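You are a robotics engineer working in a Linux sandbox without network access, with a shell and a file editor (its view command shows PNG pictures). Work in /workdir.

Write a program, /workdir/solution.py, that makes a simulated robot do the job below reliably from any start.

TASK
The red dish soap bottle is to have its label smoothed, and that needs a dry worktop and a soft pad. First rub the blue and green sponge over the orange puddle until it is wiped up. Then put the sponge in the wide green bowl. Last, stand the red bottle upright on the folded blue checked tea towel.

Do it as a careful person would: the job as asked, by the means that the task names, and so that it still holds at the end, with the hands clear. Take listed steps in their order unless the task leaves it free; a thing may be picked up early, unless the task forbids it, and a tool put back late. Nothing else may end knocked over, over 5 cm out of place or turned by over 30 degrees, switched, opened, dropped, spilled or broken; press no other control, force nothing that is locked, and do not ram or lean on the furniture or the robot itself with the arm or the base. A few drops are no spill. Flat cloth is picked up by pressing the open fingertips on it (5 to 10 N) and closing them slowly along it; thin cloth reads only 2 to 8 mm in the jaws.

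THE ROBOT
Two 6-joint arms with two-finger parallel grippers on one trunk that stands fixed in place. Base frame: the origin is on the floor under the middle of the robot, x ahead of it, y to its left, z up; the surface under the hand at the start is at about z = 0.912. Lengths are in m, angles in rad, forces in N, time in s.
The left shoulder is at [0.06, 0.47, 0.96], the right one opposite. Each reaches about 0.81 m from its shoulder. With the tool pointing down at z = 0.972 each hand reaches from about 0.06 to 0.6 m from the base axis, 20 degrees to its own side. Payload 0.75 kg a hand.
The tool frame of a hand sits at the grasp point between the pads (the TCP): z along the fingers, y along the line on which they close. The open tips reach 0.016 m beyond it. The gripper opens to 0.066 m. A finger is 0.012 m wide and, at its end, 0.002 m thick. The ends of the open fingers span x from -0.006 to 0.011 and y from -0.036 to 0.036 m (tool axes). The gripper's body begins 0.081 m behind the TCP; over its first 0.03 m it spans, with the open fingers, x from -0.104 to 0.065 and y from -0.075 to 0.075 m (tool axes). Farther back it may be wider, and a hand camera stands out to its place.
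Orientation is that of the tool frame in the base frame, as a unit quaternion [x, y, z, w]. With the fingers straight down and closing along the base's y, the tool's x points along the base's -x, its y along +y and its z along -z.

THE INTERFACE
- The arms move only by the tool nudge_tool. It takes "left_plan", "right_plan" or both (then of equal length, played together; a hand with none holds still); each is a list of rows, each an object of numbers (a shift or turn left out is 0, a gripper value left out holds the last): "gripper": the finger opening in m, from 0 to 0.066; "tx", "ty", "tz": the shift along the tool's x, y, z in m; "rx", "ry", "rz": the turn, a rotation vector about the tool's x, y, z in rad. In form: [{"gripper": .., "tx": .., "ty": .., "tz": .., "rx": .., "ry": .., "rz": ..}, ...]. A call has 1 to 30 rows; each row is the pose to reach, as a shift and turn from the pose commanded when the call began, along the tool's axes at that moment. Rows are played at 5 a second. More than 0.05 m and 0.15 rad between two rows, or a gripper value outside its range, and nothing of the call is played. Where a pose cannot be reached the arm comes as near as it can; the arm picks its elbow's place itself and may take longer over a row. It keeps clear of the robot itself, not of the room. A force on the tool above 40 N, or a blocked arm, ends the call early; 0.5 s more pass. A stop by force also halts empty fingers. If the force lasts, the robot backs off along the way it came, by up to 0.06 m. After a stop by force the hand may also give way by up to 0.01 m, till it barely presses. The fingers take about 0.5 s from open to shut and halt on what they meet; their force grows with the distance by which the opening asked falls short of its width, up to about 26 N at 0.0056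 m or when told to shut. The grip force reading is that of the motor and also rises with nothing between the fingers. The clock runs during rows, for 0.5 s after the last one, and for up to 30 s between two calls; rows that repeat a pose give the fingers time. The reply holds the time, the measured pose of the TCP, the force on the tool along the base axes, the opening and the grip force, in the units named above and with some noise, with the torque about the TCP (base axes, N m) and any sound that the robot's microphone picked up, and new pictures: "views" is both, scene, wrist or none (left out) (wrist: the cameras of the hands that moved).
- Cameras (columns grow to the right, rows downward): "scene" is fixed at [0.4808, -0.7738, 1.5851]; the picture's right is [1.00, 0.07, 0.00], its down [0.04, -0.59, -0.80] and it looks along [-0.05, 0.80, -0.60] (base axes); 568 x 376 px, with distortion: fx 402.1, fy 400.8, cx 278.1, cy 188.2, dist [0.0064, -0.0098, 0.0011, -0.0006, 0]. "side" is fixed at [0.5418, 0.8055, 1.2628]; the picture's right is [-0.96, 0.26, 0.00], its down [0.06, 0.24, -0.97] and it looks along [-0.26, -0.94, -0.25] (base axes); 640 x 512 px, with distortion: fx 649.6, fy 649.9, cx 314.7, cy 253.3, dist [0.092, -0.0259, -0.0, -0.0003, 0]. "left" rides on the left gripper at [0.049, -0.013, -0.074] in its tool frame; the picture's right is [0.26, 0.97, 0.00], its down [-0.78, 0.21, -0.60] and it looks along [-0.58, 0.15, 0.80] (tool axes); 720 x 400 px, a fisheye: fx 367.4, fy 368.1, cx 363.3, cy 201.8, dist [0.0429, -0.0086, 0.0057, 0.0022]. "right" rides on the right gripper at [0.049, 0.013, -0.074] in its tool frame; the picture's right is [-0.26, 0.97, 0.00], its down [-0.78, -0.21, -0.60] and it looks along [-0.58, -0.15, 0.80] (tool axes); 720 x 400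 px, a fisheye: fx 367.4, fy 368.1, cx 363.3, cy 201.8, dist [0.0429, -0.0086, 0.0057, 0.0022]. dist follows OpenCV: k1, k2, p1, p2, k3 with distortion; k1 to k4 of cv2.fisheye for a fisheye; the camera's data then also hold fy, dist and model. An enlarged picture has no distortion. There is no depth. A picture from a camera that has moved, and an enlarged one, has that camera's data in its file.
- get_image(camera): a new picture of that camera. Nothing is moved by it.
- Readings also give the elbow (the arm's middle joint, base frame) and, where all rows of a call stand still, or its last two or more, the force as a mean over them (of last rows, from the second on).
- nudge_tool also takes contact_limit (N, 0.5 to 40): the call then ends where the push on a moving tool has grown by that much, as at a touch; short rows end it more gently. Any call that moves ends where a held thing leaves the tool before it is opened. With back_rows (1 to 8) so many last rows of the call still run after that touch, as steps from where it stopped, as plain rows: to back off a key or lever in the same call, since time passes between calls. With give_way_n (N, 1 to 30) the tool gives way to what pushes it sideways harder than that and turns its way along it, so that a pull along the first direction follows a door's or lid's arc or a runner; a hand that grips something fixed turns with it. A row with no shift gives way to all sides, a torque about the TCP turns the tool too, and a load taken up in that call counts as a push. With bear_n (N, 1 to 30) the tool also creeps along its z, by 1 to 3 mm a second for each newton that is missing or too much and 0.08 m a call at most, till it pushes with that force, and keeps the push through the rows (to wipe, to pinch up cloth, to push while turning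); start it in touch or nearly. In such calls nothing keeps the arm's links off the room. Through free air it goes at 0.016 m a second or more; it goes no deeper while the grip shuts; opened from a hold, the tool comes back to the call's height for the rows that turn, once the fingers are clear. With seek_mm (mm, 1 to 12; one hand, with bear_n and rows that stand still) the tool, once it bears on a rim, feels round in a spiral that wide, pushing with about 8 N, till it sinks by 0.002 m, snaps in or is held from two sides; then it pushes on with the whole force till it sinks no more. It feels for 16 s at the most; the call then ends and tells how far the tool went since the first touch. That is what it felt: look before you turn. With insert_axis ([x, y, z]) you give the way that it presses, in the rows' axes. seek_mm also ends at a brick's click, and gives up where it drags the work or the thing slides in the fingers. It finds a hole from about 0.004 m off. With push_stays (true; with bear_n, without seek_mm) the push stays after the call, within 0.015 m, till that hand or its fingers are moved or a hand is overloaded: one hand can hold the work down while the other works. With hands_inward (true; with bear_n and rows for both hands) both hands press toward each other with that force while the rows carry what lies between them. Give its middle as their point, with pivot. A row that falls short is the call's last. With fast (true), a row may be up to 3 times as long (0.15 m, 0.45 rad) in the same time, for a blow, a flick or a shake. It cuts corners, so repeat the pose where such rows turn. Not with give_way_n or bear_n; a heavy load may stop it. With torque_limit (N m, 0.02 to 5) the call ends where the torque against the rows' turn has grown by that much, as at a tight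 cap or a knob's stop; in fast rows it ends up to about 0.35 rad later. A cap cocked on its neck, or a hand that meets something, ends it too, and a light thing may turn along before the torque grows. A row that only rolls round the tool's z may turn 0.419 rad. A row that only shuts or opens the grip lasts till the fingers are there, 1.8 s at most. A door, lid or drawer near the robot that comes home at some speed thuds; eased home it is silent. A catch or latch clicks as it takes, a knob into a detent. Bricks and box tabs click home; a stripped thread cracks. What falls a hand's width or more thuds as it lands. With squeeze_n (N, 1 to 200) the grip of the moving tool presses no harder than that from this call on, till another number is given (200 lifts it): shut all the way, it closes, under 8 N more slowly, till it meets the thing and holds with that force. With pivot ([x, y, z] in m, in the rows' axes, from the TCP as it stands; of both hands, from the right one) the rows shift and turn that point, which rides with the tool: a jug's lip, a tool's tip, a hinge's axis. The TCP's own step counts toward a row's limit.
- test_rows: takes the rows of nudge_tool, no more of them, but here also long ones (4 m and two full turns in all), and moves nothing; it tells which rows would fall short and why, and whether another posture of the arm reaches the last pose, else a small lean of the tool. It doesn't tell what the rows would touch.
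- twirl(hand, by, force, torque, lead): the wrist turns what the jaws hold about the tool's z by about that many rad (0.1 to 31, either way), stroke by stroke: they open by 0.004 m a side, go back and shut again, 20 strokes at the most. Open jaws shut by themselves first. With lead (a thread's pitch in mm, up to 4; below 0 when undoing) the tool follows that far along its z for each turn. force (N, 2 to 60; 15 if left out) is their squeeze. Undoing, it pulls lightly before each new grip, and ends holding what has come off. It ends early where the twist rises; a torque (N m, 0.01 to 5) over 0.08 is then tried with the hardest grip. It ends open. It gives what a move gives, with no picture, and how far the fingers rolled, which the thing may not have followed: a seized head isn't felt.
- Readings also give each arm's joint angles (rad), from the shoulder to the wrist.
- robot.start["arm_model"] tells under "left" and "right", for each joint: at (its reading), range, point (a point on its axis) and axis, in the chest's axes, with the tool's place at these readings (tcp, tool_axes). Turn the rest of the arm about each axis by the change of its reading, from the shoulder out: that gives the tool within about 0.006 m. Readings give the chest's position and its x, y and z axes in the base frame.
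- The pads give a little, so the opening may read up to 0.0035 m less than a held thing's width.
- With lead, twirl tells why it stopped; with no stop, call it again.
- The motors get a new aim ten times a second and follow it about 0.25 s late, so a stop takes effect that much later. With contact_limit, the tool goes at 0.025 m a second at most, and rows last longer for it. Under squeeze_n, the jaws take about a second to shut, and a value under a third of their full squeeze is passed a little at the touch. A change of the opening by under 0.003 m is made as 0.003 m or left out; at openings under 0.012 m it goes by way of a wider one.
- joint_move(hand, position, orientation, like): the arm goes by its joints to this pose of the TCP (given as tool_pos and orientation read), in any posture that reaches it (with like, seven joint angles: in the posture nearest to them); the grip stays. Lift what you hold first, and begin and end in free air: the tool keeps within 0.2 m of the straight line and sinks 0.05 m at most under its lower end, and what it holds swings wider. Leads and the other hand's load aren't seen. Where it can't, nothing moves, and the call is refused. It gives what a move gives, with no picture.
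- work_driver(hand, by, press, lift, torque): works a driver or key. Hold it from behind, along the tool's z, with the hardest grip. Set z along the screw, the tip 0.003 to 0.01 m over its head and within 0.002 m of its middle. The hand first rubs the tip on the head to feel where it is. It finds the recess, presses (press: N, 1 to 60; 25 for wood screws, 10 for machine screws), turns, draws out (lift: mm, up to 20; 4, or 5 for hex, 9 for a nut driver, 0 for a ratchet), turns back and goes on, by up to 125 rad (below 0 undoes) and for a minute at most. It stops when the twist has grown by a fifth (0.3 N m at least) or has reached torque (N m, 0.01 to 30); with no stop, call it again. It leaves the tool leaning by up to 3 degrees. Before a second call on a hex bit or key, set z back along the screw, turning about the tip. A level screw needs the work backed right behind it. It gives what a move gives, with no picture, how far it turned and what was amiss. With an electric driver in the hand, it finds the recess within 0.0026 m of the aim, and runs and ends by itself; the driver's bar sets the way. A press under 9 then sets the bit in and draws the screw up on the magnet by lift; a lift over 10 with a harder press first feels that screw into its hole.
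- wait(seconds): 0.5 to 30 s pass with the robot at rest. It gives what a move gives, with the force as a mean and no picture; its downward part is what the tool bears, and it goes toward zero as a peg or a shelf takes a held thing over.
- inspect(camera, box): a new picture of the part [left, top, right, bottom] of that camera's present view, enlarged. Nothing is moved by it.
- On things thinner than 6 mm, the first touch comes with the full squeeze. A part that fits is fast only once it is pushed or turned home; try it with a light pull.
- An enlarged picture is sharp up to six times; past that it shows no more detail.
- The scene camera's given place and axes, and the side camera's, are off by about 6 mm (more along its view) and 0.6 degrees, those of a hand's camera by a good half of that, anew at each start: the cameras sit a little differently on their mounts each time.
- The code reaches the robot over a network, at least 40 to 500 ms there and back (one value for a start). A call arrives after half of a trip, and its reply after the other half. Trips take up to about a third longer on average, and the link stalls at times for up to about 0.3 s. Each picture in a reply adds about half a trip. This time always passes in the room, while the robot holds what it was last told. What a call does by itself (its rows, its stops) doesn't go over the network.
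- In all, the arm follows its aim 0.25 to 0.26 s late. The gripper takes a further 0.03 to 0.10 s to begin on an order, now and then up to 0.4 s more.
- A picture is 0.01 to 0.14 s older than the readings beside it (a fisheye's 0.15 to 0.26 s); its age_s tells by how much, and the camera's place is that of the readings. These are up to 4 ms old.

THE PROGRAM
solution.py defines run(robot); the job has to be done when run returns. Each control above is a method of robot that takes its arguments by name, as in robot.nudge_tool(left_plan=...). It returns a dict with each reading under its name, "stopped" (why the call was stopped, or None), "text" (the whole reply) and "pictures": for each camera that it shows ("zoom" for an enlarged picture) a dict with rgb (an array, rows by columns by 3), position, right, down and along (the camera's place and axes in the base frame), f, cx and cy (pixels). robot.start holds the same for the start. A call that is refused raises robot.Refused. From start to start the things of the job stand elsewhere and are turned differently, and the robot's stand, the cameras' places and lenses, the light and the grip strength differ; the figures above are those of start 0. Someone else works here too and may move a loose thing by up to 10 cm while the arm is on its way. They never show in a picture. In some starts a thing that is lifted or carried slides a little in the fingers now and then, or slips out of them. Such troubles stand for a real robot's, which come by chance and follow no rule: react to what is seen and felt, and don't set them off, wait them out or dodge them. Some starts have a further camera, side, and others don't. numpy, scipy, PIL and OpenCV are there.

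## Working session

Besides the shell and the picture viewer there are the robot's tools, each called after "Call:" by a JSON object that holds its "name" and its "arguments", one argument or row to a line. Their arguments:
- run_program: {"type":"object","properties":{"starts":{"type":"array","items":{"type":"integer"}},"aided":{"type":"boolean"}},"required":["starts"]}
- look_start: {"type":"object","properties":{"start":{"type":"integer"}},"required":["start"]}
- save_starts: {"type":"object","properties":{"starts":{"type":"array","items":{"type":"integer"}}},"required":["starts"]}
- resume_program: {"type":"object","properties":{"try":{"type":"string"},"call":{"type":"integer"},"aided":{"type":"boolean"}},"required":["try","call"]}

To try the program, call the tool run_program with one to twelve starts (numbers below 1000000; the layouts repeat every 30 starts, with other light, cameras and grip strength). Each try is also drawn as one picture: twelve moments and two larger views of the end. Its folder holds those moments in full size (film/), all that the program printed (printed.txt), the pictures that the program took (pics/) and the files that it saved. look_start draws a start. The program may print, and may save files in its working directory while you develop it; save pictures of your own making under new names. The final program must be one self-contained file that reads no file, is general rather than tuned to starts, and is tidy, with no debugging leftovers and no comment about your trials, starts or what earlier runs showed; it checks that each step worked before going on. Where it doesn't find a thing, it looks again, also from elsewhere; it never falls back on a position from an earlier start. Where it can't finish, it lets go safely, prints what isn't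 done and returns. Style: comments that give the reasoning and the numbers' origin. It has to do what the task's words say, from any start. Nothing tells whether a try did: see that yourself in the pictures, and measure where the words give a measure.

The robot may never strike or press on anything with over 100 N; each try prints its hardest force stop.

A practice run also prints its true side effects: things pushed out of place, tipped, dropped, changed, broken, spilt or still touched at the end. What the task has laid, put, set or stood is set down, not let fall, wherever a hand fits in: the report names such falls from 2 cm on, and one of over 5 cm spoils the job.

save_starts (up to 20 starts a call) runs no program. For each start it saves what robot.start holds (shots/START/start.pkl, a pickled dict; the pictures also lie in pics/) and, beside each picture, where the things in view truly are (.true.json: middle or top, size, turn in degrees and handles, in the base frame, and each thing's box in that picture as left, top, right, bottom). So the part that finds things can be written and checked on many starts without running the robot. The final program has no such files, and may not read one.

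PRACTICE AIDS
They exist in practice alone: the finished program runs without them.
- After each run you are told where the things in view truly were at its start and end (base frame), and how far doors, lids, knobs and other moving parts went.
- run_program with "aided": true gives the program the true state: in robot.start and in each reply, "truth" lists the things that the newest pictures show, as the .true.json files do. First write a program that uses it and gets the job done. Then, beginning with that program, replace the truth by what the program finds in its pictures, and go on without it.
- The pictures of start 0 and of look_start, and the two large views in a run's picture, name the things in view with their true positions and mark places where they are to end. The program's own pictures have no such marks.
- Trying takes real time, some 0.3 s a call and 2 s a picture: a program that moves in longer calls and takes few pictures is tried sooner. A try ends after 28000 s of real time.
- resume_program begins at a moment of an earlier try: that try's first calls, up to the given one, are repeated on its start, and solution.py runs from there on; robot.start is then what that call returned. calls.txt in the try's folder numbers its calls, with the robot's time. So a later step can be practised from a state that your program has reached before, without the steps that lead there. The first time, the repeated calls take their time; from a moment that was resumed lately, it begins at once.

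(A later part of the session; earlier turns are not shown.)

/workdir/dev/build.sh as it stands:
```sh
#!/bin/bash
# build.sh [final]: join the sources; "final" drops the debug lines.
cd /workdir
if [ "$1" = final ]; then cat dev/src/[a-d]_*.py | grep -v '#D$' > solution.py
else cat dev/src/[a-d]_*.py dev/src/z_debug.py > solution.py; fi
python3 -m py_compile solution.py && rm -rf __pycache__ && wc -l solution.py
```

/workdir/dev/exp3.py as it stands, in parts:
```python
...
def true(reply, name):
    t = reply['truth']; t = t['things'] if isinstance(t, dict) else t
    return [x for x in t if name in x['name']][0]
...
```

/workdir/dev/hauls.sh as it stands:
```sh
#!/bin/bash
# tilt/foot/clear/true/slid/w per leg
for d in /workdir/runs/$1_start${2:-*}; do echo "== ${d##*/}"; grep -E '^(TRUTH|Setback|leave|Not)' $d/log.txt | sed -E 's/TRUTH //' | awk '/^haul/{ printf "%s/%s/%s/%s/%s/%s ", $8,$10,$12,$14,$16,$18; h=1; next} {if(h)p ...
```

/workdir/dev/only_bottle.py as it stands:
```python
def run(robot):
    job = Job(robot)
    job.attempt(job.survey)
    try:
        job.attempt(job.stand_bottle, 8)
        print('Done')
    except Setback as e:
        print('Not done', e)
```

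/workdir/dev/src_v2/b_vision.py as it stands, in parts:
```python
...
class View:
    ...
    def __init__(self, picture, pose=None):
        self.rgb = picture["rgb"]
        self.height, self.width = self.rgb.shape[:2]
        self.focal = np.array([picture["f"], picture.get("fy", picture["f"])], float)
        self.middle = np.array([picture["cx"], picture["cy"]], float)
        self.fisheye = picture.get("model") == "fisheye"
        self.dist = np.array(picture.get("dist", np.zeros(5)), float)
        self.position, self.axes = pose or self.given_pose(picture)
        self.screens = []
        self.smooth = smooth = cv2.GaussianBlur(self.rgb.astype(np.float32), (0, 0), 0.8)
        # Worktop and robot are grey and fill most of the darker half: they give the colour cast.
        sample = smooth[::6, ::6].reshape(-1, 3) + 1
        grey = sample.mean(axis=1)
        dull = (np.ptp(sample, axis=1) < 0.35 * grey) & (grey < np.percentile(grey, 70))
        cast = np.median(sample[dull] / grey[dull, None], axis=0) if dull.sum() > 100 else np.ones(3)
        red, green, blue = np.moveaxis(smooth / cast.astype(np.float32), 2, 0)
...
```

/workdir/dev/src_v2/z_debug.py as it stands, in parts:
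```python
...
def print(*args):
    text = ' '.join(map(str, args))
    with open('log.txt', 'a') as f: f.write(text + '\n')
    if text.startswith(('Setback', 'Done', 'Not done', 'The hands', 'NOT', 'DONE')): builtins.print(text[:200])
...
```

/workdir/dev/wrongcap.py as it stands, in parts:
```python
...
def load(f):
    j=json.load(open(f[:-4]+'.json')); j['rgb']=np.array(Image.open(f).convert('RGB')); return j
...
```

Call:
{"name": "run_program", "arguments": {
  "starts": [40026,41050,42003,43027,44028,45004,46025,47000,48001,49002,50003,51014]
}}

```text
start 40026: the program ran to its end; ended at 231 s after 186 calls; force stops 0; side effects: none; picture: runs/048_start40026/film.png
truly, at the start (base frame, m): block sponge middle [0.488, -0.197, 0.928]; pasta bowl middle [0.65, -0.2, 0.934], turned -90.0 degrees; dish soap squeeze bottle middle [0.638, 0.029, 1.024], turned 169.0 degrees; tea towel middle [0.518, 0.25, 0.915], its own corners [[0.393, 0.092, 0.913], [0.398, 0.093, 0.915], [0.397, 0.1, 0.916], [0.397, 0.105, 0.918]], 26% lying open
truly, at the end (base frame, m): block sponge middle [0.657, -0.188, 0.943]; pasta bowl middle [0.651, -0.203, 0.934], turned -94.0 degrees; dish soap squeeze bottle middle [0.535, 0.261, 1.027], turned -177.0 degrees; tea towel middle [0.518, 0.25, 0.915], its own corners [[0.393, 0.092, 0.913], [0.399, 0.093, 0.915], [0.397, 0.1, 0.916], [0.398, 0.105, 0.918]], 26% lying open; dishwasher program dial middle [0.335, -0.395, 0.795], turned to 0.0 degrees (shut 0.0, open 240.0); tumbler middle [0.49, -0.54, 0.958], turned -90.0 degrees
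truly, parts that move: dishwasher program dial turns from 0 (shut) to 240 (open) degrees: 0 at the start, 0 to 0 on the way, 0 at the end; top left unit drawer slides from 0 (shut) to 600 (open) mm: 0 at the start, 0 to 0 on the way, 0 at the end; second left unit drawer slides from 0 (shut) to 600 (open) mm: 0 at the start, 0 to 0 on the way, 0 at the end; dial turns from 0 (shut) to 355 (open) degrees: 0 at the start, 0 to 0 on the way, 0 at the end
Done: the puddle is wiped up, the sponge is in the bowl, and the bottle stands on the towel.

start 41050: the program ran to its end; ended at 217 s after 132 calls; force stops 0; side effects: none; picture: runs/048_start41050/film.png
truly, at the start (base frame, m): block sponge middle [0.377, -0.235, 0.928]; pasta bowl middle [0.65, -0.2, 0.934], turned -90.0 degrees; dish soap squeeze bottle middle [0.601, 0.043, 1.024], turned -174.0 degrees; tea towel middle [0.518, 0.25, 0.915], its own corners [[0.393, 0.092, 0.913], [0.398, 0.093, 0.915], [0.397, 0.1, 0.916], [0.397, 0.105, 0.918]], 26% lying open; dishwasher program dial middle [0.335, -0.395, 0.795], turned to 0.0 degrees (shut 0.0, open 240.0)
truly, at the end (base frame, m): block sponge middle [0.659, -0.198, 0.94]; pasta bowl middle [0.65, -0.2, 0.934], turned -90.0 degrees; dish soap squeeze bottle middle [0.538, 0.251, 1.027], turned -143.0 degrees; tea towel middle [0.518, 0.25, 0.915], its own corners [[0.393, 0.092, 0.913], [0.398, 0.093, 0.915], [0.397, 0.1, 0.916], [0.397, 0.105, 0.918]], 26% lying open; dishwasher program dial middle [0.335, -0.395, 0.795], turned to 0.0 degrees (shut 0.0, open 240.0); tumbler middle [0.49, -0.54, 0.958], turned -90.0 degrees
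truly, parts that move: dishwasher program dial turns from 0 (shut) to 240 (open) degrees: 0 at the start, 0 to 0 on the way, 0 at the end; top left unit drawer slides from 0 (shut) to 600 (open) mm: 0 at the start, 0 to 0 on the way, 0 at the end; second left unit drawer slides from 0 (shut) to 600 (open) mm: 0 at the start, 0 to 0 on the way, 0 at the end; dial turns from 0 (shut) to 355 (open) degrees: 0 at the start, 0 to 0 on the way, 0 at the end
Done: the puddle is wiped up, the sponge is in the bowl, and the bottle stands on the towel.

start 42003: the program ran to its end; ended at 602 s after 437 calls; force stops 0; side effects: none; picture: runs/048_start42003/film.png
truly, at the start (base frame, m): block sponge middle [0.467, -0.315, 0.928]; pasta bowl middle [0.65, -0.25, 0.934], turned -90.0 degrees; dish soap squeeze bottle middle [0.63, -0.084, 1.024], turned -2.0 degrees; tea towel middle [0.518, 0.2, 0.915], its own corners [[0.393, 0.042, 0.913], [0.398, 0.043, 0.915], [0.397, 0.05, 0.916], [0.397, 0.055, 0.918]], 26% lying open; dishwasher program dial middle [0.335, -0.445, 0.795], turned to 0.0 degrees (shut 0.0, open 240.0)
truly, at the end (base frame, m): block sponge middle [0.657, -0.249, 0.938]; pasta bowl middle [0.65, -0.25, 0.934], turned -90.0 degrees; dish soap squeeze bottle middle [0.514, 0.116, 1.027], turned 20.0 degrees; tea towel middle [0.518, 0.198, 0.915], its own corners [[0.391, 0.042, 0.913], [0.396, 0.044, 0.915], [0.395, 0.05, 0.916], [0.396, 0.055, 0.918]], 26% lying open; dishwasher program dial middle [0.335, -0.445, 0.795], turned to 0.0 degrees (shut 0.0, open 240.0); tumbler middle [0.49, -0.59, 0.958], turned -90.0 degrees
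truly, parts that move: dishwasher program dial turns from 0 (shut) to 240 (open) degrees: 0 at the start, 0 to 0 on the way, 0 at the end; top left unit drawer slides from 0 (shut) to 600 (open) mm: 0 at the start, 0 to 0 on the way, 0 at the end; second left unit drawer slides from 0 (shut) to 600 (open) mm: 0 at the start, 0 to 0 on the way, 0 at the end; dial turns from 0 (shut) to 355 (open) degrees: 0 at the start, 0 to 0 on the way, 0 at the end
Setback: the bottle has slid in the fingers.
Setback: the bottle has slid in the fingers.
Setback: the bottle has slid in the fingers.
Setback: the bottle has slid in the fingers.
Setback: the bottle has slid in the fingers.
Setback: the bottle has slid in the fingers.
Setback: the bottle has slid in the fingers.
Setback: the bottle has slid in the fingers.
Setback: the bottle has slid in the fingers.
Setback: the bottle has slid in the fingers.
Setback: the bottle has slid in the fingers.
Setback: the bottle has slid in the fingers.
Not done (12 attempts failed): standing the bottle on the towel.

start 43027: the program ran to its end; ended at 248 s after 165 calls; force stops 0; side effects: none; picture: runs/048_start43027/film.png
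truly, at the start (base frame, m): block sponge middle [0.364, -0.32, 0.928]; pasta bowl middle [0.65, -0.25, 0.934], turned -90.0 degrees; dish soap squeeze bottle middle [0.588, -0.03, 1.024], turned 148.0 degrees; tea towel middle [0.518, 0.2, 0.915], its own corners [[0.393, 0.042, 0.913], [0.398, 0.043, 0.915], [0.397, 0.05, 0.916], [0.397, 0.055, 0.918]], 26% lying open; dishwasher program dial middle [0.335, -0.445, 0.795], turned to 0.0 degrees (shut 0.0, open 240.0)
truly, at the end (base frame, m): block sponge middle [0.651, -0.243, 0.938]; pasta bowl middle [0.65, -0.25, 0.934], turned -90.0 degrees; dish soap squeeze bottle middle [0.523, 0.2, 1.027], turned 165.0 degrees; tea towel middle [0.518, 0.2, 0.915], its own corners [[0.393, 0.042, 0.913], [0.398, 0.043, 0.915], [0.397, 0.05, 0.916], [0.397, 0.055, 0.918]], 26% lying open; dishwasher program dial middle [0.335, -0.445, 0.795], turned to 0.0 degrees (shut 0.0, open 240.0); tumbler middle [0.49, -0.59, 0.958], turned -90.0 degrees
truly, parts that move: dishwasher program dial turns from 0 (shut) to 240 (open) degrees: 0 at the start, 0 to 0 on the way, 0 at the end; top left unit drawer slides from 0 (shut) to 600 (open) mm: 0 at the start, 0 to 0 on the way, 0 at the end; dishwasher power button slides from 0 (shut) to 2 (open) mm: -0 at the start, -0 to -0 on the way, -0 at the end; dishwasher start button slides from 0 (shut) to 2 (open) mm: -0 at the start, -0 to -0 on the way, -0 at the end; second left unit drawer slides from 0 (shut) to 600 (open) mm: 0 at the start, 0 to 0 on the way, 0 at the end; dial turns from 0 (shut) to 355 (open) degrees: 0 at the start, 0 to 0 on the way, 0 at the end
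Setback: the bottle has slid in the fingers.
Done: the puddle is wiped up, the sponge is in the bowl, and the bottle stands on the towel.

start 44028: the program ran to its end; ended at 619 s after 446 calls; force stops 0; side effects: none; picture: runs/048_start44028/film.png
truly, at the start (base frame, m): block sponge middle [0.423, -0.119, 0.928]; pasta bowl middle [0.65, -0.15, 0.934], turned -90.0 degrees; dish soap squeeze bottle middle [0.589, 0.045, 1.024], turned 41.0 degrees; tea towel middle [0.518, 0.3, 0.915], its own corners [[0.393, 0.142, 0.913], [0.398, 0.143, 0.915], [0.397, 0.15, 0.916], [0.397, 0.155, 0.918]], 26% lying open; dishwasher program dial middle [0.335, -0.345, 0.795], turned to 0.0 degrees (shut 0.0, open 240.0)
truly, at the end (base frame, m): block sponge middle [0.656, -0.155, 0.938]; pasta bowl middle [0.65, -0.15, 0.934], turned -90.0 degrees; dish soap squeeze bottle middle [0.563, 0.127, 1.026], turned 47.0 degrees; tea towel middle [0.518, 0.301, 0.915], its own corners [[0.394, 0.141, 0.913], [0.399, 0.143, 0.915], [0.398, 0.15, 0.916], [0.399, 0.154, 0.918]], 26% lying open; dishwasher program dial middle [0.335, -0.345, 0.795], turned to 0.0 degrees (shut 0.0, open 240.0); tumbler middle [0.49, -0.49, 0.958], turned -90.0 degrees
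truly, parts that move: dishwasher program dial turns from 0 (shut) to 240 (open) degrees: 0 at the start, 0 to 0 on the way, 0 at the end; top left unit drawer slides from 0 (shut) to 600 (open) mm: 0 at the start, 0 to 0 on the way, 0 at the end; second left unit drawer slides from 0 (shut) to 600 (open) mm: 0 at the start, 0 to 0 on the way, 0 at the end; dial turns from 0 (shut) to 355 (open) degrees: 0 at the start, 0 to 0 on the way, 0 at the end
Setback: the bottle has slid in the fingers.
Setback: the bottle has slid in the fingers.
Setback: the bottle has slid in the fingers.
Setback: the bottle has slid in the fingers.
Setback: the bottle has slid in the fingers.
Setback: the bottle has slid in the fingers.
Setback: the bottle has slid in the fingers.
Setback: the bottle has slid in the fingers.
Setback: the bottle has slid in the fingers.
Setback: the bottle has slid in the fingers.
Setback: the bottle has slid in the fingers.
Setback: the bottle has slid in the fingers.
Not done (12 attempts failed): standing the bottle on the towel.

start 45004: the program ran to its end; ended at 205 s after 150 calls; force stops 0; side effects: none; picture: runs/048_start45004/film.png
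truly, at the start (base frame, m): block sponge middle [0.339, -0.168, 0.928]; pasta bowl middle [0.6, -0.2, 0.934], turned -90.0 degrees; dish soap squeeze bottle middle [0.563, -0.024, 1.024], turned 101.0 degrees; tea towel middle [0.468, 0.25, 0.915], its own corners [[0.343, 0.092, 0.913], [0.348, 0.093, 0.915], [0.347, 0.1, 0.916], [0.347, 0.105, 0.918]], 26% lying open
truly, at the end (base frame, m): block sponge middle [0.598, -0.197, 0.937]; pasta bowl middle [0.6, -0.2, 0.934], turned -90.0 degrees; dish soap squeeze bottle middle [0.47, 0.25, 1.027], turned 129.0 degrees; tea towel middle [0.468, 0.25, 0.915], its own corners [[0.343, 0.092, 0.913], [0.348, 0.093, 0.915], [0.347, 0.1, 0.916], [0.347, 0.105, 0.918]], 26% lying open; dishwasher program dial middle [0.285, -0.395, 0.795], turned to 0.0 degrees (shut 0.0, open 240.0); tumbler middle [0.44, -0.54, 0.958], turned -90.0 degrees
truly, parts that move: dishwasher program dial turns from 0 (shut) to 240 (open) degrees: 0 at the start, 0 to 0 on the way, 0 at the end; top left unit drawer slides from 0 (shut) to 600 (open) mm: 0 at the start, 0 to 0 on the way, 0 at the end; second left unit drawer slides from 0 (shut) to 600 (open) mm: 0 at the start, 0 to 0 on the way, 0 at the end; dial turns from 0 (shut) to 355 (open) degrees: 0 at the start, 0 to 0 on the way, 0 at the end
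Done: the puddle is wiped up, the sponge is in the bowl, and the bottle stands on the towel.

start 46025: the program ran to its end; ended at 165 s after 106 calls; force stops 0; side effects: none; picture: runs/048_start46025/film.png
truly, at the start (base frame, m): block sponge middle [0.332, -0.26, 0.928]; pasta bowl middle [0.55, -0.15, 0.934], turned -90.0 degrees; dish soap squeeze bottle middle [0.467, 0.081, 1.024], turned -121.0 degrees; tea towel middle [0.418, 0.3, 0.915], its own corners [[0.293, 0.142, 0.913], [0.298, 0.143, 0.915], [0.297, 0.15, 0.916], [0.297, 0.155, 0.918]], 26% lying open; dishwasher program dial middle [0.235, -0.345, 0.795], turned to 0.0 degrees (shut 0.0, open 240.0); tumbler middle [0.39, -0.49, 0.958], turned -90.0 degrees
truly, at the end (base frame, m): block sponge middle [0.552, -0.15, 0.936]; pasta bowl middle [0.55, -0.15, 0.934], turned -90.0 degrees; dish soap squeeze bottle middle [0.421, 0.289, 1.027], turned -104.0 degrees; tea towel middle [0.418, 0.3, 0.915], its own corners [[0.293, 0.142, 0.913], [0.298, 0.143, 0.915], [0.297, 0.15, 0.916], [0.297, 0.155, 0.918]], 26% lying open; tumbler middle [0.39, -0.49, 0.958], turned -90.0 degrees; dishwasher program dial middle [0.235, -0.345, 0.795], turned to 0.0 degrees (shut 0.0, open 240.0)
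truly, parts that move: dishwasher program dial turns from 0 (shut) to 240 (open) degrees: 0 at the start, 0 to 0 on the way, 0 at the end; top left unit drawer slides from 0 (shut) to 600 (open) mm: 0 at the start, 0 to 0 on the way, 0 at the end; second left unit drawer slides from 0 (shut) to 600 (open) mm: 0 at the start, 0 to 0 on the way, 0 at the end; dial turns from 0 (shut) to 355 (open) degrees: 0 at the start, 0 to 0 on the way, 0 at the end
Done: the puddle is wiped up, the sponge is in the bowl, and the bottle stands on the towel.

start 47000: the program ran to its end; ended at 196 s after 136 calls; force stops 0; side effects: none; picture: runs/048_start47000/film.png
truly, at the start (base frame, m): block sponge middle [0.368, -0.282, 0.928]; pasta bowl middle [0.6, -0.2, 0.934], turned -90.0 degrees; dish soap squeeze bottle middle [0.553, -0.02, 1.024], turned 177.0 degrees; tea towel middle [0.468, 0.25, 0.915], its own corners [[0.343, 0.092, 0.913], [0.348, 0.093, 0.915], [0.347, 0.1, 0.916], [0.347, 0.105, 0.918]], 26% lying open; tumbler middle [0.44, -0.54, 0.958], turned -90.0 degrees
truly, at the end (base frame, m): block sponge middle [0.615, -0.201, 0.943]; pasta bowl middle [0.6, -0.2, 0.934], turned -90.0 degrees; dish soap squeeze bottle middle [0.473, 0.25, 1.027], turned -149.0 degrees; tea towel middle [0.468, 0.25, 0.915], its own corners [[0.343, 0.092, 0.913], [0.348, 0.093, 0.915], [0.347, 0.1, 0.916], [0.347, 0.105, 0.918]], 26% lying open; dishwasher program dial middle [0.285, -0.395, 0.795], turned to 0.0 degrees (shut 0.0, open 240.0); tumbler middle [0.44, -0.54, 0.958], turned -90.0 degrees
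truly, parts that move: top left unit drawer slides from 0 (shut) to 600 (open) mm: 0 at the start, 0 to 0 on the way, 0 at the end; dishwasher program dial turns from 0 (shut) to 240 (open) degrees: 0 at the start, 0 to 0 on the way, 0 at the end; second left unit drawer slides from 0 (shut) to 600 (open) mm: 0 at the start, 0 to 0 on the way, 0 at the end; dial turns from 0 (shut) to 355 (open) degrees: 0 at the start, 0 to 0 on the way, 0 at the end
Done: the puddle is wiped up, the sponge is in the bowl, and the bottle stands on the towel.

start 48001: the program ran to its end; ended at 191 s after 145 calls; force stops 0; side effects: none; picture: runs/048_start48001/film.png
truly, at the start (base frame, m): block sponge middle [0.333, -0.234, 0.928]; pasta bowl middle [0.6, -0.2, 0.934], turned -90.0 degrees; dish soap squeeze bottle middle [0.492, 0.023, 1.024], turned 85.0 degrees; tea towel middle [0.468, 0.25, 0.915], its own corners [[0.343, 0.092, 0.913], [0.348, 0.093, 0.915], [0.347, 0.1, 0.916], [0.347, 0.105, 0.918]], 26% lying open; dishwasher program dial middle [0.285, -0.395, 0.795], turned to 0.0 degrees (shut 0.0, open 240.0)
truly, at the end (base frame, m): block sponge middle [0.602, -0.203, 0.937]; pasta bowl middle [0.6, -0.2, 0.934], turned -90.0 degrees; dish soap squeeze bottle middle [0.482, 0.251, 1.027], turned 110.0 degrees; tea towel middle [0.468, 0.25, 0.915], its own corners [[0.343, 0.092, 0.913], [0.348, 0.093, 0.915], [0.347, 0.1, 0.916], [0.347, 0.105, 0.918]], 26% lying open; dishwasher program dial middle [0.285, -0.395, 0.795], turned to 0.0 degrees (shut 0.0, open 240.0); tumbler middle [0.44, -0.54, 0.958], turned -90.0 degrees
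truly, parts that move: dishwasher program dial turns from 0 (shut) to 240 (open) degrees: 0 at the start, 0 to 0 on the way, 0 at the end; top left unit drawer slides from 0 (shut) to 600 (open) mm: 0 at the start, 0 to 0 on the way, 0 at the end; second left unit drawer slides from 0 (shut) to 600 (open) mm: 0 at the start, 0 to 0 on the way, 0 at the end; dial turns from 0 (shut) to 355 (open) degrees: 0 at the start, 0 to 0 on the way, 0 at the end
Setback: the bottle has slid in the fingers.
Done: the puddle is wiped up, the sponge is in the bowl, and the bottle stands on the towel.

start 49002: the program ran to its end; ended at 136 s after 103 calls; force stops 0; side effects: none; picture: runs/048_start49002/film.png
truly, at the start (base frame, m): block sponge middle [0.332, -0.173, 0.928]; pasta bowl middle [0.6, -0.2, 0.934], turned -90.0 degrees; dish soap squeeze bottle middle [0.554, 0.042, 1.024], turned -16.0 degrees; tea towel middle [0.468, 0.25, 0.915], its own corners [[0.343, 0.092, 0.913], [0.348, 0.093, 0.915], [0.347, 0.1, 0.916], [0.347, 0.105, 0.918]], 26% lying open; dishwasher program dial middle [0.285, -0.395, 0.795], turned to 0.0 degrees (shut 0.0, open 240.0); tumbler middle [0.44, -0.54, 0.958], turned -90.0 degrees
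truly, at the end (base frame, m): block sponge middle [0.601, -0.206, 0.938]; pasta bowl middle [0.6, -0.2, 0.934], turned -90.0 degrees; dish soap squeeze bottle middle [0.471, 0.243, 1.027], turned -4.0 degrees; tea towel middle [0.468, 0.25, 0.915], its own corners [[0.343, 0.092, 0.913], [0.348, 0.093, 0.915], [0.347, 0.1, 0.916], [0.347, 0.105, 0.918]], 26% lying open; dishwasher program dial middle [0.285, -0.395, 0.795], turned to 0.0 degrees (shut 0.0, open 240.0); tumbler middle [0.44, -0.54, 0.958], turned -90.0 degrees
truly, parts that move: dishwasher program dial turns from 0 (shut) to 240 (open) degrees: 0 at the start, 0 to 0 on the way, 0 at the end; top left unit drawer slides from 0 (shut) to 600 (open) mm: 0 at the start, 0 to 0 on the way, 0 at the end; dishwasher power button slides from 0 (shut) to 2 (open) mm: -0 at the start, -0 to -0 on the way, -0 at the end; second left unit drawer slides from 0 (shut) to 600 (open) mm: 0 at the start, 0 to 0 on the way, 0 at the end; dial turns from 0 (shut) to 355 (open) degrees: 0 at the start, 0 to 0 on the way, 0 at the end
Done: the puddle is wiped up, the sponge is in the bowl, and the bottle stands on the towel.

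start 50003: the program ran to its end; ended at 147 s after 108 calls; force stops 0; side effects: none; picture: runs/048_start50003/film.png
truly, at the start (base frame, m): block sponge middle [0.287, -0.251, 0.928]; pasta bowl middle [0.55, -0.25, 0.934], turned -90.0 degrees; dish soap squeeze bottle middle [0.49, -0.045, 1.024], turned -127.0 degrees; tea towel middle [0.418, 0.2, 0.915], its own corners [[0.293, 0.042, 0.913], [0.298, 0.043, 0.915], [0.297, 0.05, 0.916], [0.297, 0.055, 0.918]], 26% lying open; top left unit drawer middle [0.506, 0.12, 0.776], slid to 0.0 (shut 0.0, open 0.6)
truly, at the end (base frame, m): block sponge middle [0.552, -0.248, 0.937]; pasta bowl middle [0.55, -0.25, 0.934], turned -90.0 degrees; dish soap squeeze bottle middle [0.423, 0.202, 1.027], turned -114.0 degrees; tea towel middle [0.418, 0.2, 0.915], its own corners [[0.293, 0.042, 0.913], [0.298, 0.043, 0.915], [0.297, 0.05, 0.916], [0.297, 0.055, 0.918]], 26% lying open; tumbler middle [0.39, -0.59, 0.958], turned -90.0 degrees
truly, parts that move: top left unit drawer slides from 0 (shut) to 600 (open) mm: 0 at the start, 0 to 0 on the way, 0 at the end; dishwasher power button slides from 0 (shut) to 2 (open) mm: -0 at the start, -0 to -0 on the way, -0 at the end; dishwasher program dial turns from 0 (shut) to 240 (open) degrees: 0 at the start, 0 to 0 on the way, 0 at the end; second left unit drawer slides from 0 (shut) to 600 (open) mm: 0 at the start, 0 to 0 on the way, 0 at the end; dial turns from 0 (shut) to 355 (open) degrees: 0 at the start, 0 to 0 on the way, 0 at the end
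Done: the puddle is wiped up, the sponge is in the bowl, and the bottle stands on the towel.

start 51014: the program ran to its end; ended at 234 s after 140 calls; force stops 0; side effects: none; picture: runs/048_start51014/film.png
truly, at the start (base frame, m): block sponge middle [0.412, -0.336, 0.928]; pasta bowl middle [0.6, -0.2, 0.934], turned -90.0 degrees; dish soap squeeze bottle middle [0.531, -0.03, 1.024], turned 100.0 degrees; tea towel middle [0.468, 0.25, 0.915], its own corners [[0.343, 0.092, 0.913], [0.348, 0.093, 0.915], [0.347, 0.1, 0.916], [0.347, 0.105, 0.918]], 26% lying open; tumbler middle [0.44, -0.54, 0.958], turned -90.0 degrees
truly, at the end (base frame, m): block sponge middle [0.599, -0.198, 0.936]; pasta bowl middle [0.6, -0.2, 0.934], turned -90.0 degrees; dish soap squeeze bottle middle [0.47, 0.253, 1.028], turned 125.0 degrees; tea towel middle [0.468, 0.25, 0.915], its own corners [[0.343, 0.092, 0.913], [0.348, 0.093, 0.915], [0.347, 0.1, 0.916], [0.347, 0.105, 0.918]], 26% lying open; dishwasher program dial middle [0.285, -0.395, 0.795], turned to 0.0 degrees (shut 0.0, open 240.0); tumbler middle [0.44, -0.54, 0.958], turned -90.0 degrees
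truly, parts that move: top left unit drawer slides from 0 (shut) to 600 (open) mm: 0 at the start, 0 to 0 on the way, 0 at the end; dishwasher program dial turns from 0 (shut) to 240 (open) degrees: 0 at the start, 0 to 0 on the way, 0 at the end; second left unit drawer slides from 0 (shut) to 600 (open) mm: 0 at the start, 0 to 0 on the way, 0 at the end; dial turns from 0 (shut) to 355 (open) degrees: 0 at the start, 0 to 0 on the way, 0 at the end
Done: the puddle is wiped up, the sponge is in the bowl, and the bottle stands on the towel.
```

```bash
cd /workdir && dev/build.sh && cat dev/only_bottle.py | sed 's/stand_bottle, 8/stand_bottle, 4/' >> solution.py && python3 -m py_compile solution.py; rm -rf __pycache__
```

```text
1587 solution.py
```

Call:
{"name": "run_program", "arguments": {
  "starts": [42003,44028],
  "aided": true
}}

```text
start 42003: the program ran to its end; ended at 215 s after 185 calls; force stops 0; side effects: spare soap is still touched; block sponge was laid on the spill, not wiped over it; picture: runs/049_start42003/film.png
truly, at the start (base frame, m): block sponge middle [0.467, -0.315, 0.928]; pasta bowl middle [0.65, -0.25, 0.934], turned -90.0 degrees; dish soap squeeze bottle middle [0.63, -0.084, 1.024], turned -2.0 degrees; tea towel middle [0.518, 0.2, 0.915], its own corners [[0.393, 0.042, 0.913], [0.398, 0.043, 0.915], [0.397, 0.05, 0.916], [0.397, 0.055, 0.918]], 26% lying open; dishwasher program dial middle [0.335, -0.445, 0.795], turned to 0.0 degrees (shut 0.0, open 240.0)
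truly, at the end (base frame, m): block sponge middle [0.467, -0.315, 0.928]; pasta bowl middle [0.65, -0.25, 0.934], turned -90.0 degrees; dish soap squeeze bottle middle [0.515, 0.109, 1.032], turned 41.0 degrees; tea towel middle [0.518, 0.199, 0.915], its own corners [[0.393, 0.041, 0.913], [0.397, 0.042, 0.915], [0.397, 0.049, 0.916], [0.397, 0.054, 0.918]], 26% lying open; top left unit drawer middle [0.606, 0.12, 0.776], slid to 0.0 (shut 0.0, open 0.6); colander middle [0.84, 0.03, 0.974], turned -80.0 degrees; dishwasher program dial middle [0.335, -0.445, 0.795], turned to 0.0 degrees (shut 0.0, open 240.0); tumbler middle [0.49, -0.59, 0.958], turned -90.0 degrees
truly, parts that move: dishwasher program dial turns from 0 (shut) to 240 (open) degrees: 0 at the start, 0 to 0 on the way, 0 at the end; top left unit drawer slides from 0 (shut) to 600 (open) mm: 0 at the start, 0 to 0 on the way, 0 at the end
Setback: the bottle has slid in the fingers.
Setback: the bottle has slid in the fingers.
Setback: the bottle has slid in the fingers.
Setback: the bottle has slid in the fingers.
Not done 4 attempts failed

start 44028: the program ran to its end; ended at 181 s after 161 calls; force stops 0; side effects: spare soap is still touched; block sponge was laid on the spill, not wiped over it; picture: runs/049_start44028/film.png
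truly, at the start (base frame, m): block sponge middle [0.423, -0.119, 0.928]; pasta bowl middle [0.65, -0.15, 0.934], turned -90.0 degrees; dish soap squeeze bottle middle [0.589, 0.045, 1.024], turned 41.0 degrees; tea towel middle [0.518, 0.3, 0.915], its own corners [[0.393, 0.142, 0.913], [0.398, 0.143, 0.915], [0.397, 0.15, 0.916], [0.397, 0.155, 0.918]], 26% lying open; dishwasher program dial middle [0.335, -0.345, 0.795], turned to 0.0 degrees (shut 0.0, open 240.0)
truly, at the end (base frame, m): block sponge middle [0.423, -0.119, 0.928]; pasta bowl middle [0.65, -0.15, 0.934], turned -90.0 degrees; dish soap squeeze bottle middle [0.561, 0.222, 1.035], turned 37.0 degrees; tea towel middle [0.518, 0.3, 0.915], its own corners [[0.393, 0.142, 0.913], [0.398, 0.143, 0.915], [0.398, 0.15, 0.916], [0.398, 0.155, 0.918]], 26% lying open; colander middle [0.84, 0.13, 0.974], turned -80.0 degrees; top left unit drawer middle [0.606, 0.22, 0.776], slid to 0.0 (shut 0.0, open 0.6); dishwasher program dial middle [0.335, -0.345, 0.795], turned to 0.0 degrees (shut 0.0, open 240.0); tumbler middle [0.49, -0.49, 0.958], turned -90.0 degrees; kitchen roll middle [0.93, 0.41, 1.027], turned -90.0 degrees
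truly, parts that move: dishwasher program dial turns from 0 (shut) to 240 (open) degrees: 0 at the start, 0 to 0 on the way, 0 at the end; top left unit drawer slides from 0 (shut) to 600 (open) mm: 0 at the start, 0 to 0 on the way, 0 at the end
Setback: the bottle has slid in the fingers.
Setback: the bottle has slid in the fingers.
Setback: the bottle has slid in the fingers.
Setback: the bottle has slid in the fingers.
Not done 4 attempts failed
```

```bash
cd /workdir && dev/hauls.sh 049
```

```text
== 049_start42003
gripped [0.63, -0.084, 1.025] rel -34 tilt 0 foot 0 clear 0 true 0 slid 0 w 38.4 g 21.4 rim 17.5
0/14/13/15/16/28.6 
Setback: the bottle has slid in the fingers.
leave edge 0.008609784678458129 [ 0.6217 -0.0801  0.912 ]
down [0.638, -0.08, 1.03] rel -23 tilt 2 foot 4 clear 5 true 16 slid 16 w 28.6 g 22.2 rim 17.5
gripped [0.641, -0.078, 1.024] rel -23 tilt 0 foot 0 clear 0 true 0 slid 0 w 35.9 g 21.9 rim 16.5
6/21/27/2/1/32.5 6/23/28/2/1/32.5 6/20/25/2/1/32.5 6/25/32/2/1/32.5 6/22/28/3/1/32.3 6/23/29/3/1/32.3 6/21/27/3/1/32.3 6/22/28/3/1/32.3 6/23/29/3/1/32.3 6/22/28/3/2/32.3 6/22/28/3/1/32.3 
down [0.506, 0.106, 1.029] rel -15 tilt 6 foot 0 clear 7 true 3 slid 1 w 32.1 g 22.1 rim 16.5
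gripped [0.519, 0.104, 1.027] rel 75 tilt 1 foot 2 clear 0 true 0 slid 0 w 43.3 g 22.2 rim 15.0
1/9/6/20/20/27.4 
Setback: the bottle has slid in the fingers.
leave edge 0.008401505253920798 [0.5128 0.1091 0.912 ]
down [0.513, 0.108, 1.029] rel 77 tilt 3 foot 3 clear 1 true 19 slid 20 w 27.4 g 21.3 rim 15.0
gripped [0.518, 0.104, 1.027] rel 77 tilt 0 foot 3 clear 0 true 0 slid 0 w 44.5 g 21.6 rim 16.0
1/7/3/21/24/29.2 
Setback: the bottle has slid in the fingers.
leave edge 0.008273583250389882 [0.5119 0.1105 0.912 ]
down [0.514, 0.107, 1.028] rel 79 tilt 2 foot 3 clear -1 true 21 slid 24 w 29.2 g 21.8 rim 16.0
gripped [0.519, 0.106, 1.027] rel 79 tilt 0 foot 2 clear 0 true 0 slid 0 w 43.0 g 22.5 rim 15.5
0/7/4/21/22/27.4 
Setback: the bottle has slid in the fingers.
Not done 4 attempts failed
== 049_start44028
gripped [0.589, 0.045, 1.025] rel 80 tilt 0 foot 0 clear 0 true 0 slid 0 w 41.8 g 30.7 rim 11.0
1/2/5/17/15/27.4 2/24/28/17/15/27.4 2/25/29/18/15/27.2 2/25/28/18/15/27.2 2/24/28/18/15/27.2 2/25/29/17/15/27.2 2/27/31/18/15/27.2 
Setback: the bottle has slid in the fingers.
leave edge 0.037099024136801745 [0.558 0.198 0.912]
2/26/30/18/15/27.2 1/20/23/17/15/27.2 2/26/30/17/15/27.2 
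down [0.569, 0.202, 1.028] rel 78 tilt 3 foot 1 clear 6 true 18 slid 15 w 27.2 g 31.1 rim 11.0
gripped [0.577, 0.203, 1.027] rel 77 tilt 1 foot 2 clear 0 true 0 slid 0 w 39.2 g 30.5 rim 8.5
0/12/12/18/17/27.4 
Setback: the bottle has slid in the fingers.
leave edge 0.00609423929778821 [0.5666 0.2076 0.912 ]
down [0.569, 0.209, 1.029] rel 76 tilt 2 foot 3 clear 4 true 19 slid 17 w 27.4 g 31.0 rim 8.5
gripped [0.574, 0.209, 1.027] rel 76 tilt 1 foot 2 clear 0 true 0 slid 0 w 42.4 g 31.1 rim 12.5
1/11/9/18/18/27.6 
Setback: the bottle has slid in the fingers.
leave edge 0.009280413831283828 [0.562  0.2161 0.912 ]
down [0.57, 0.211, 1.028] rel 73 tilt 4 foot 1 clear 2 true 19 slid 18 w 27.6 g 31.6 rim 12.5
gripped [0.571, 0.213, 1.028] rel 73 tilt 4 foot 1 clear 0 true 0 slid 0 w 43.6 g 30.7 rim 13.0
2/9/11/20/17/27.4 
Setback: the bottle has slid in the fingers.
Not done 4 attempts failed
```

```bash
cd /workdir && python3 - <<'E'
import cv2,numpy as np,json
a=cv2.imread('runs/049_start44028/pics/000_side.png'); b=cv2.imread('runs/049_start44028/pics/000_scene.png')
print(a.shape,b.shape)
a=cv2.resize(a[230:512,60:640],None,fx=2.2,fy=2.2,interpolation=cv2.INTER_CUBIC)
b=cv2.resize(b[70:200,200:420],None,fx=5.8,fy=5.8,interpolation=cv2.INTER_CUBIC)
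w=min(a.shape[1],b.shape[1])
cv2.imwrite('dev/b.png',np.vstack([a[:,:w],b[:,:w]]))
t=json.load(open([f for f in __import__('glob').glob('shots/*/pics/*side*.true.json')][0]))
for x in (t if isinstance(t,list) else t.get('things',t)):
    if 'towel' in x['name'] or 'bottle' in x['name']: print(x)
E
```

```text
(512, 640, 3) (376, 568, 3)
{'name': 'dish soap squeeze bottle', 'centre': [0.63, -0.084, 1.024], 'size': [0.078, 0.05, 0.225], 'yaw': -2.0, 'tilt': 0, 'foot_top_z': [0.912, 1.137], 'box': [343, 198, 393, 343]}
{'name': 'tea towel', 'centre': [0.518, 0.2, 0.915], 'corners': [[0.647, 0.357, 0.913], [0.419, 0.371, 0.914], [0.393, 0.042, 0.913], [0.624, 0.03, 0.913]], 'top_z': 0.928, 'own_corners': [[0.393, 0.042, 0.913], [0.398, 0.043, 0.915], [0.397, 0.05, 0.916], [0.397, 0.055, 0.918]], 'lies_open': 0.26, 'box': [177, 267, 332, 334]}
```

View /workdir/dev/b.png

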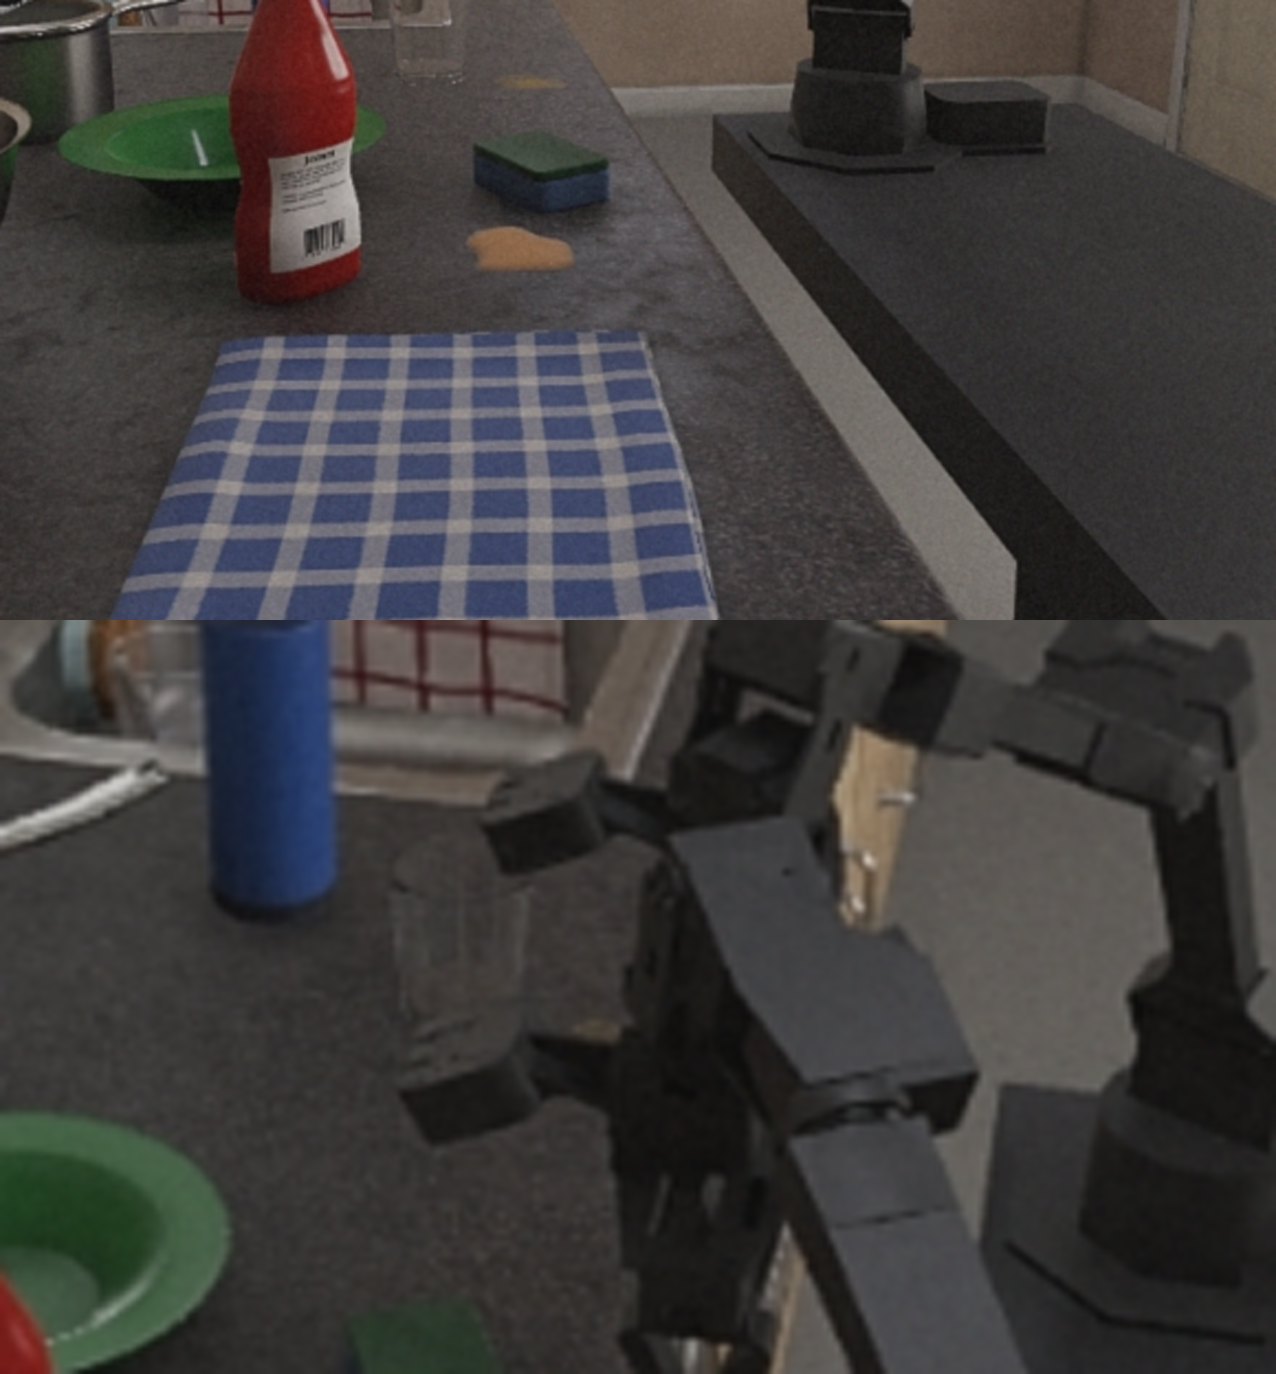

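```bash
cd /workdir && python3 - <<'E'
import cv2,numpy as np,json,glob
out=[]
for f in sorted(glob.glob('shots/*/pics/*s[ic][de]*.true.json')):
    t=json.load(open(f)); t=t if isinstance(t,list) else t.get('things',t)
    for x in t:
        if x['name']=='tea towel':
            b=x['box']; out.append(((b[2]-b[0])*(b[3]-b[1]),f,b,x['top_z']))
print(len(out), sorted(set(o[3] for o in out)))
out.sort(reverse=True)
ims=[]
import random; random.seed(2)
sel=[o for o in out if o[2][3]<500 and o[2][0]>2][:60]; random.shuffle(sel)
for a,f,b,_ in sel[:6]:
    im=cv2.imread(f.replace('.true.json','.png')); c=im[max(0,b[1]-15):b[3]+15,max(0,b[0]-15):b[2]+15]
    k=min(760/c.shape[1],330/c.shape[0]); c=cv2.resize(c,None,fx=k,fy=k,interpolation=cv2.INTER_CUBIC)
    z=np.zeros((330,760,3),np.uint8); z[:c.shape[0],:c.shape[1]]=c[:330,:760]; ims.append(z); print(f,json.load(open(f.replace('.true','')))['position'])
cv2.imwrite('dev/b.png',np.vstack([np.hstack(ims[i:i+2]) for i in (0,2,4)]))
E
```

```text
80 [0.928]
shots/7/pics/000_scene.true.json [0.3164, -0.7663, 1.6655]
shots/3/pics/000_side.true.json [0.1888, -0.8758, 1.2676]
shots/13/pics/000_scene.true.json [0.6285, -0.6853, 1.6684]
shots/11/pics/000_scene.true.json [0.1711, 0.6984, 1.8113]
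shots/26/pics/000_scene.true.json [0.3307, 0.6885, 1.5574]
shots/23/pics/000_scene.true.json [0.3873, -0.8467, 1.5452]
```

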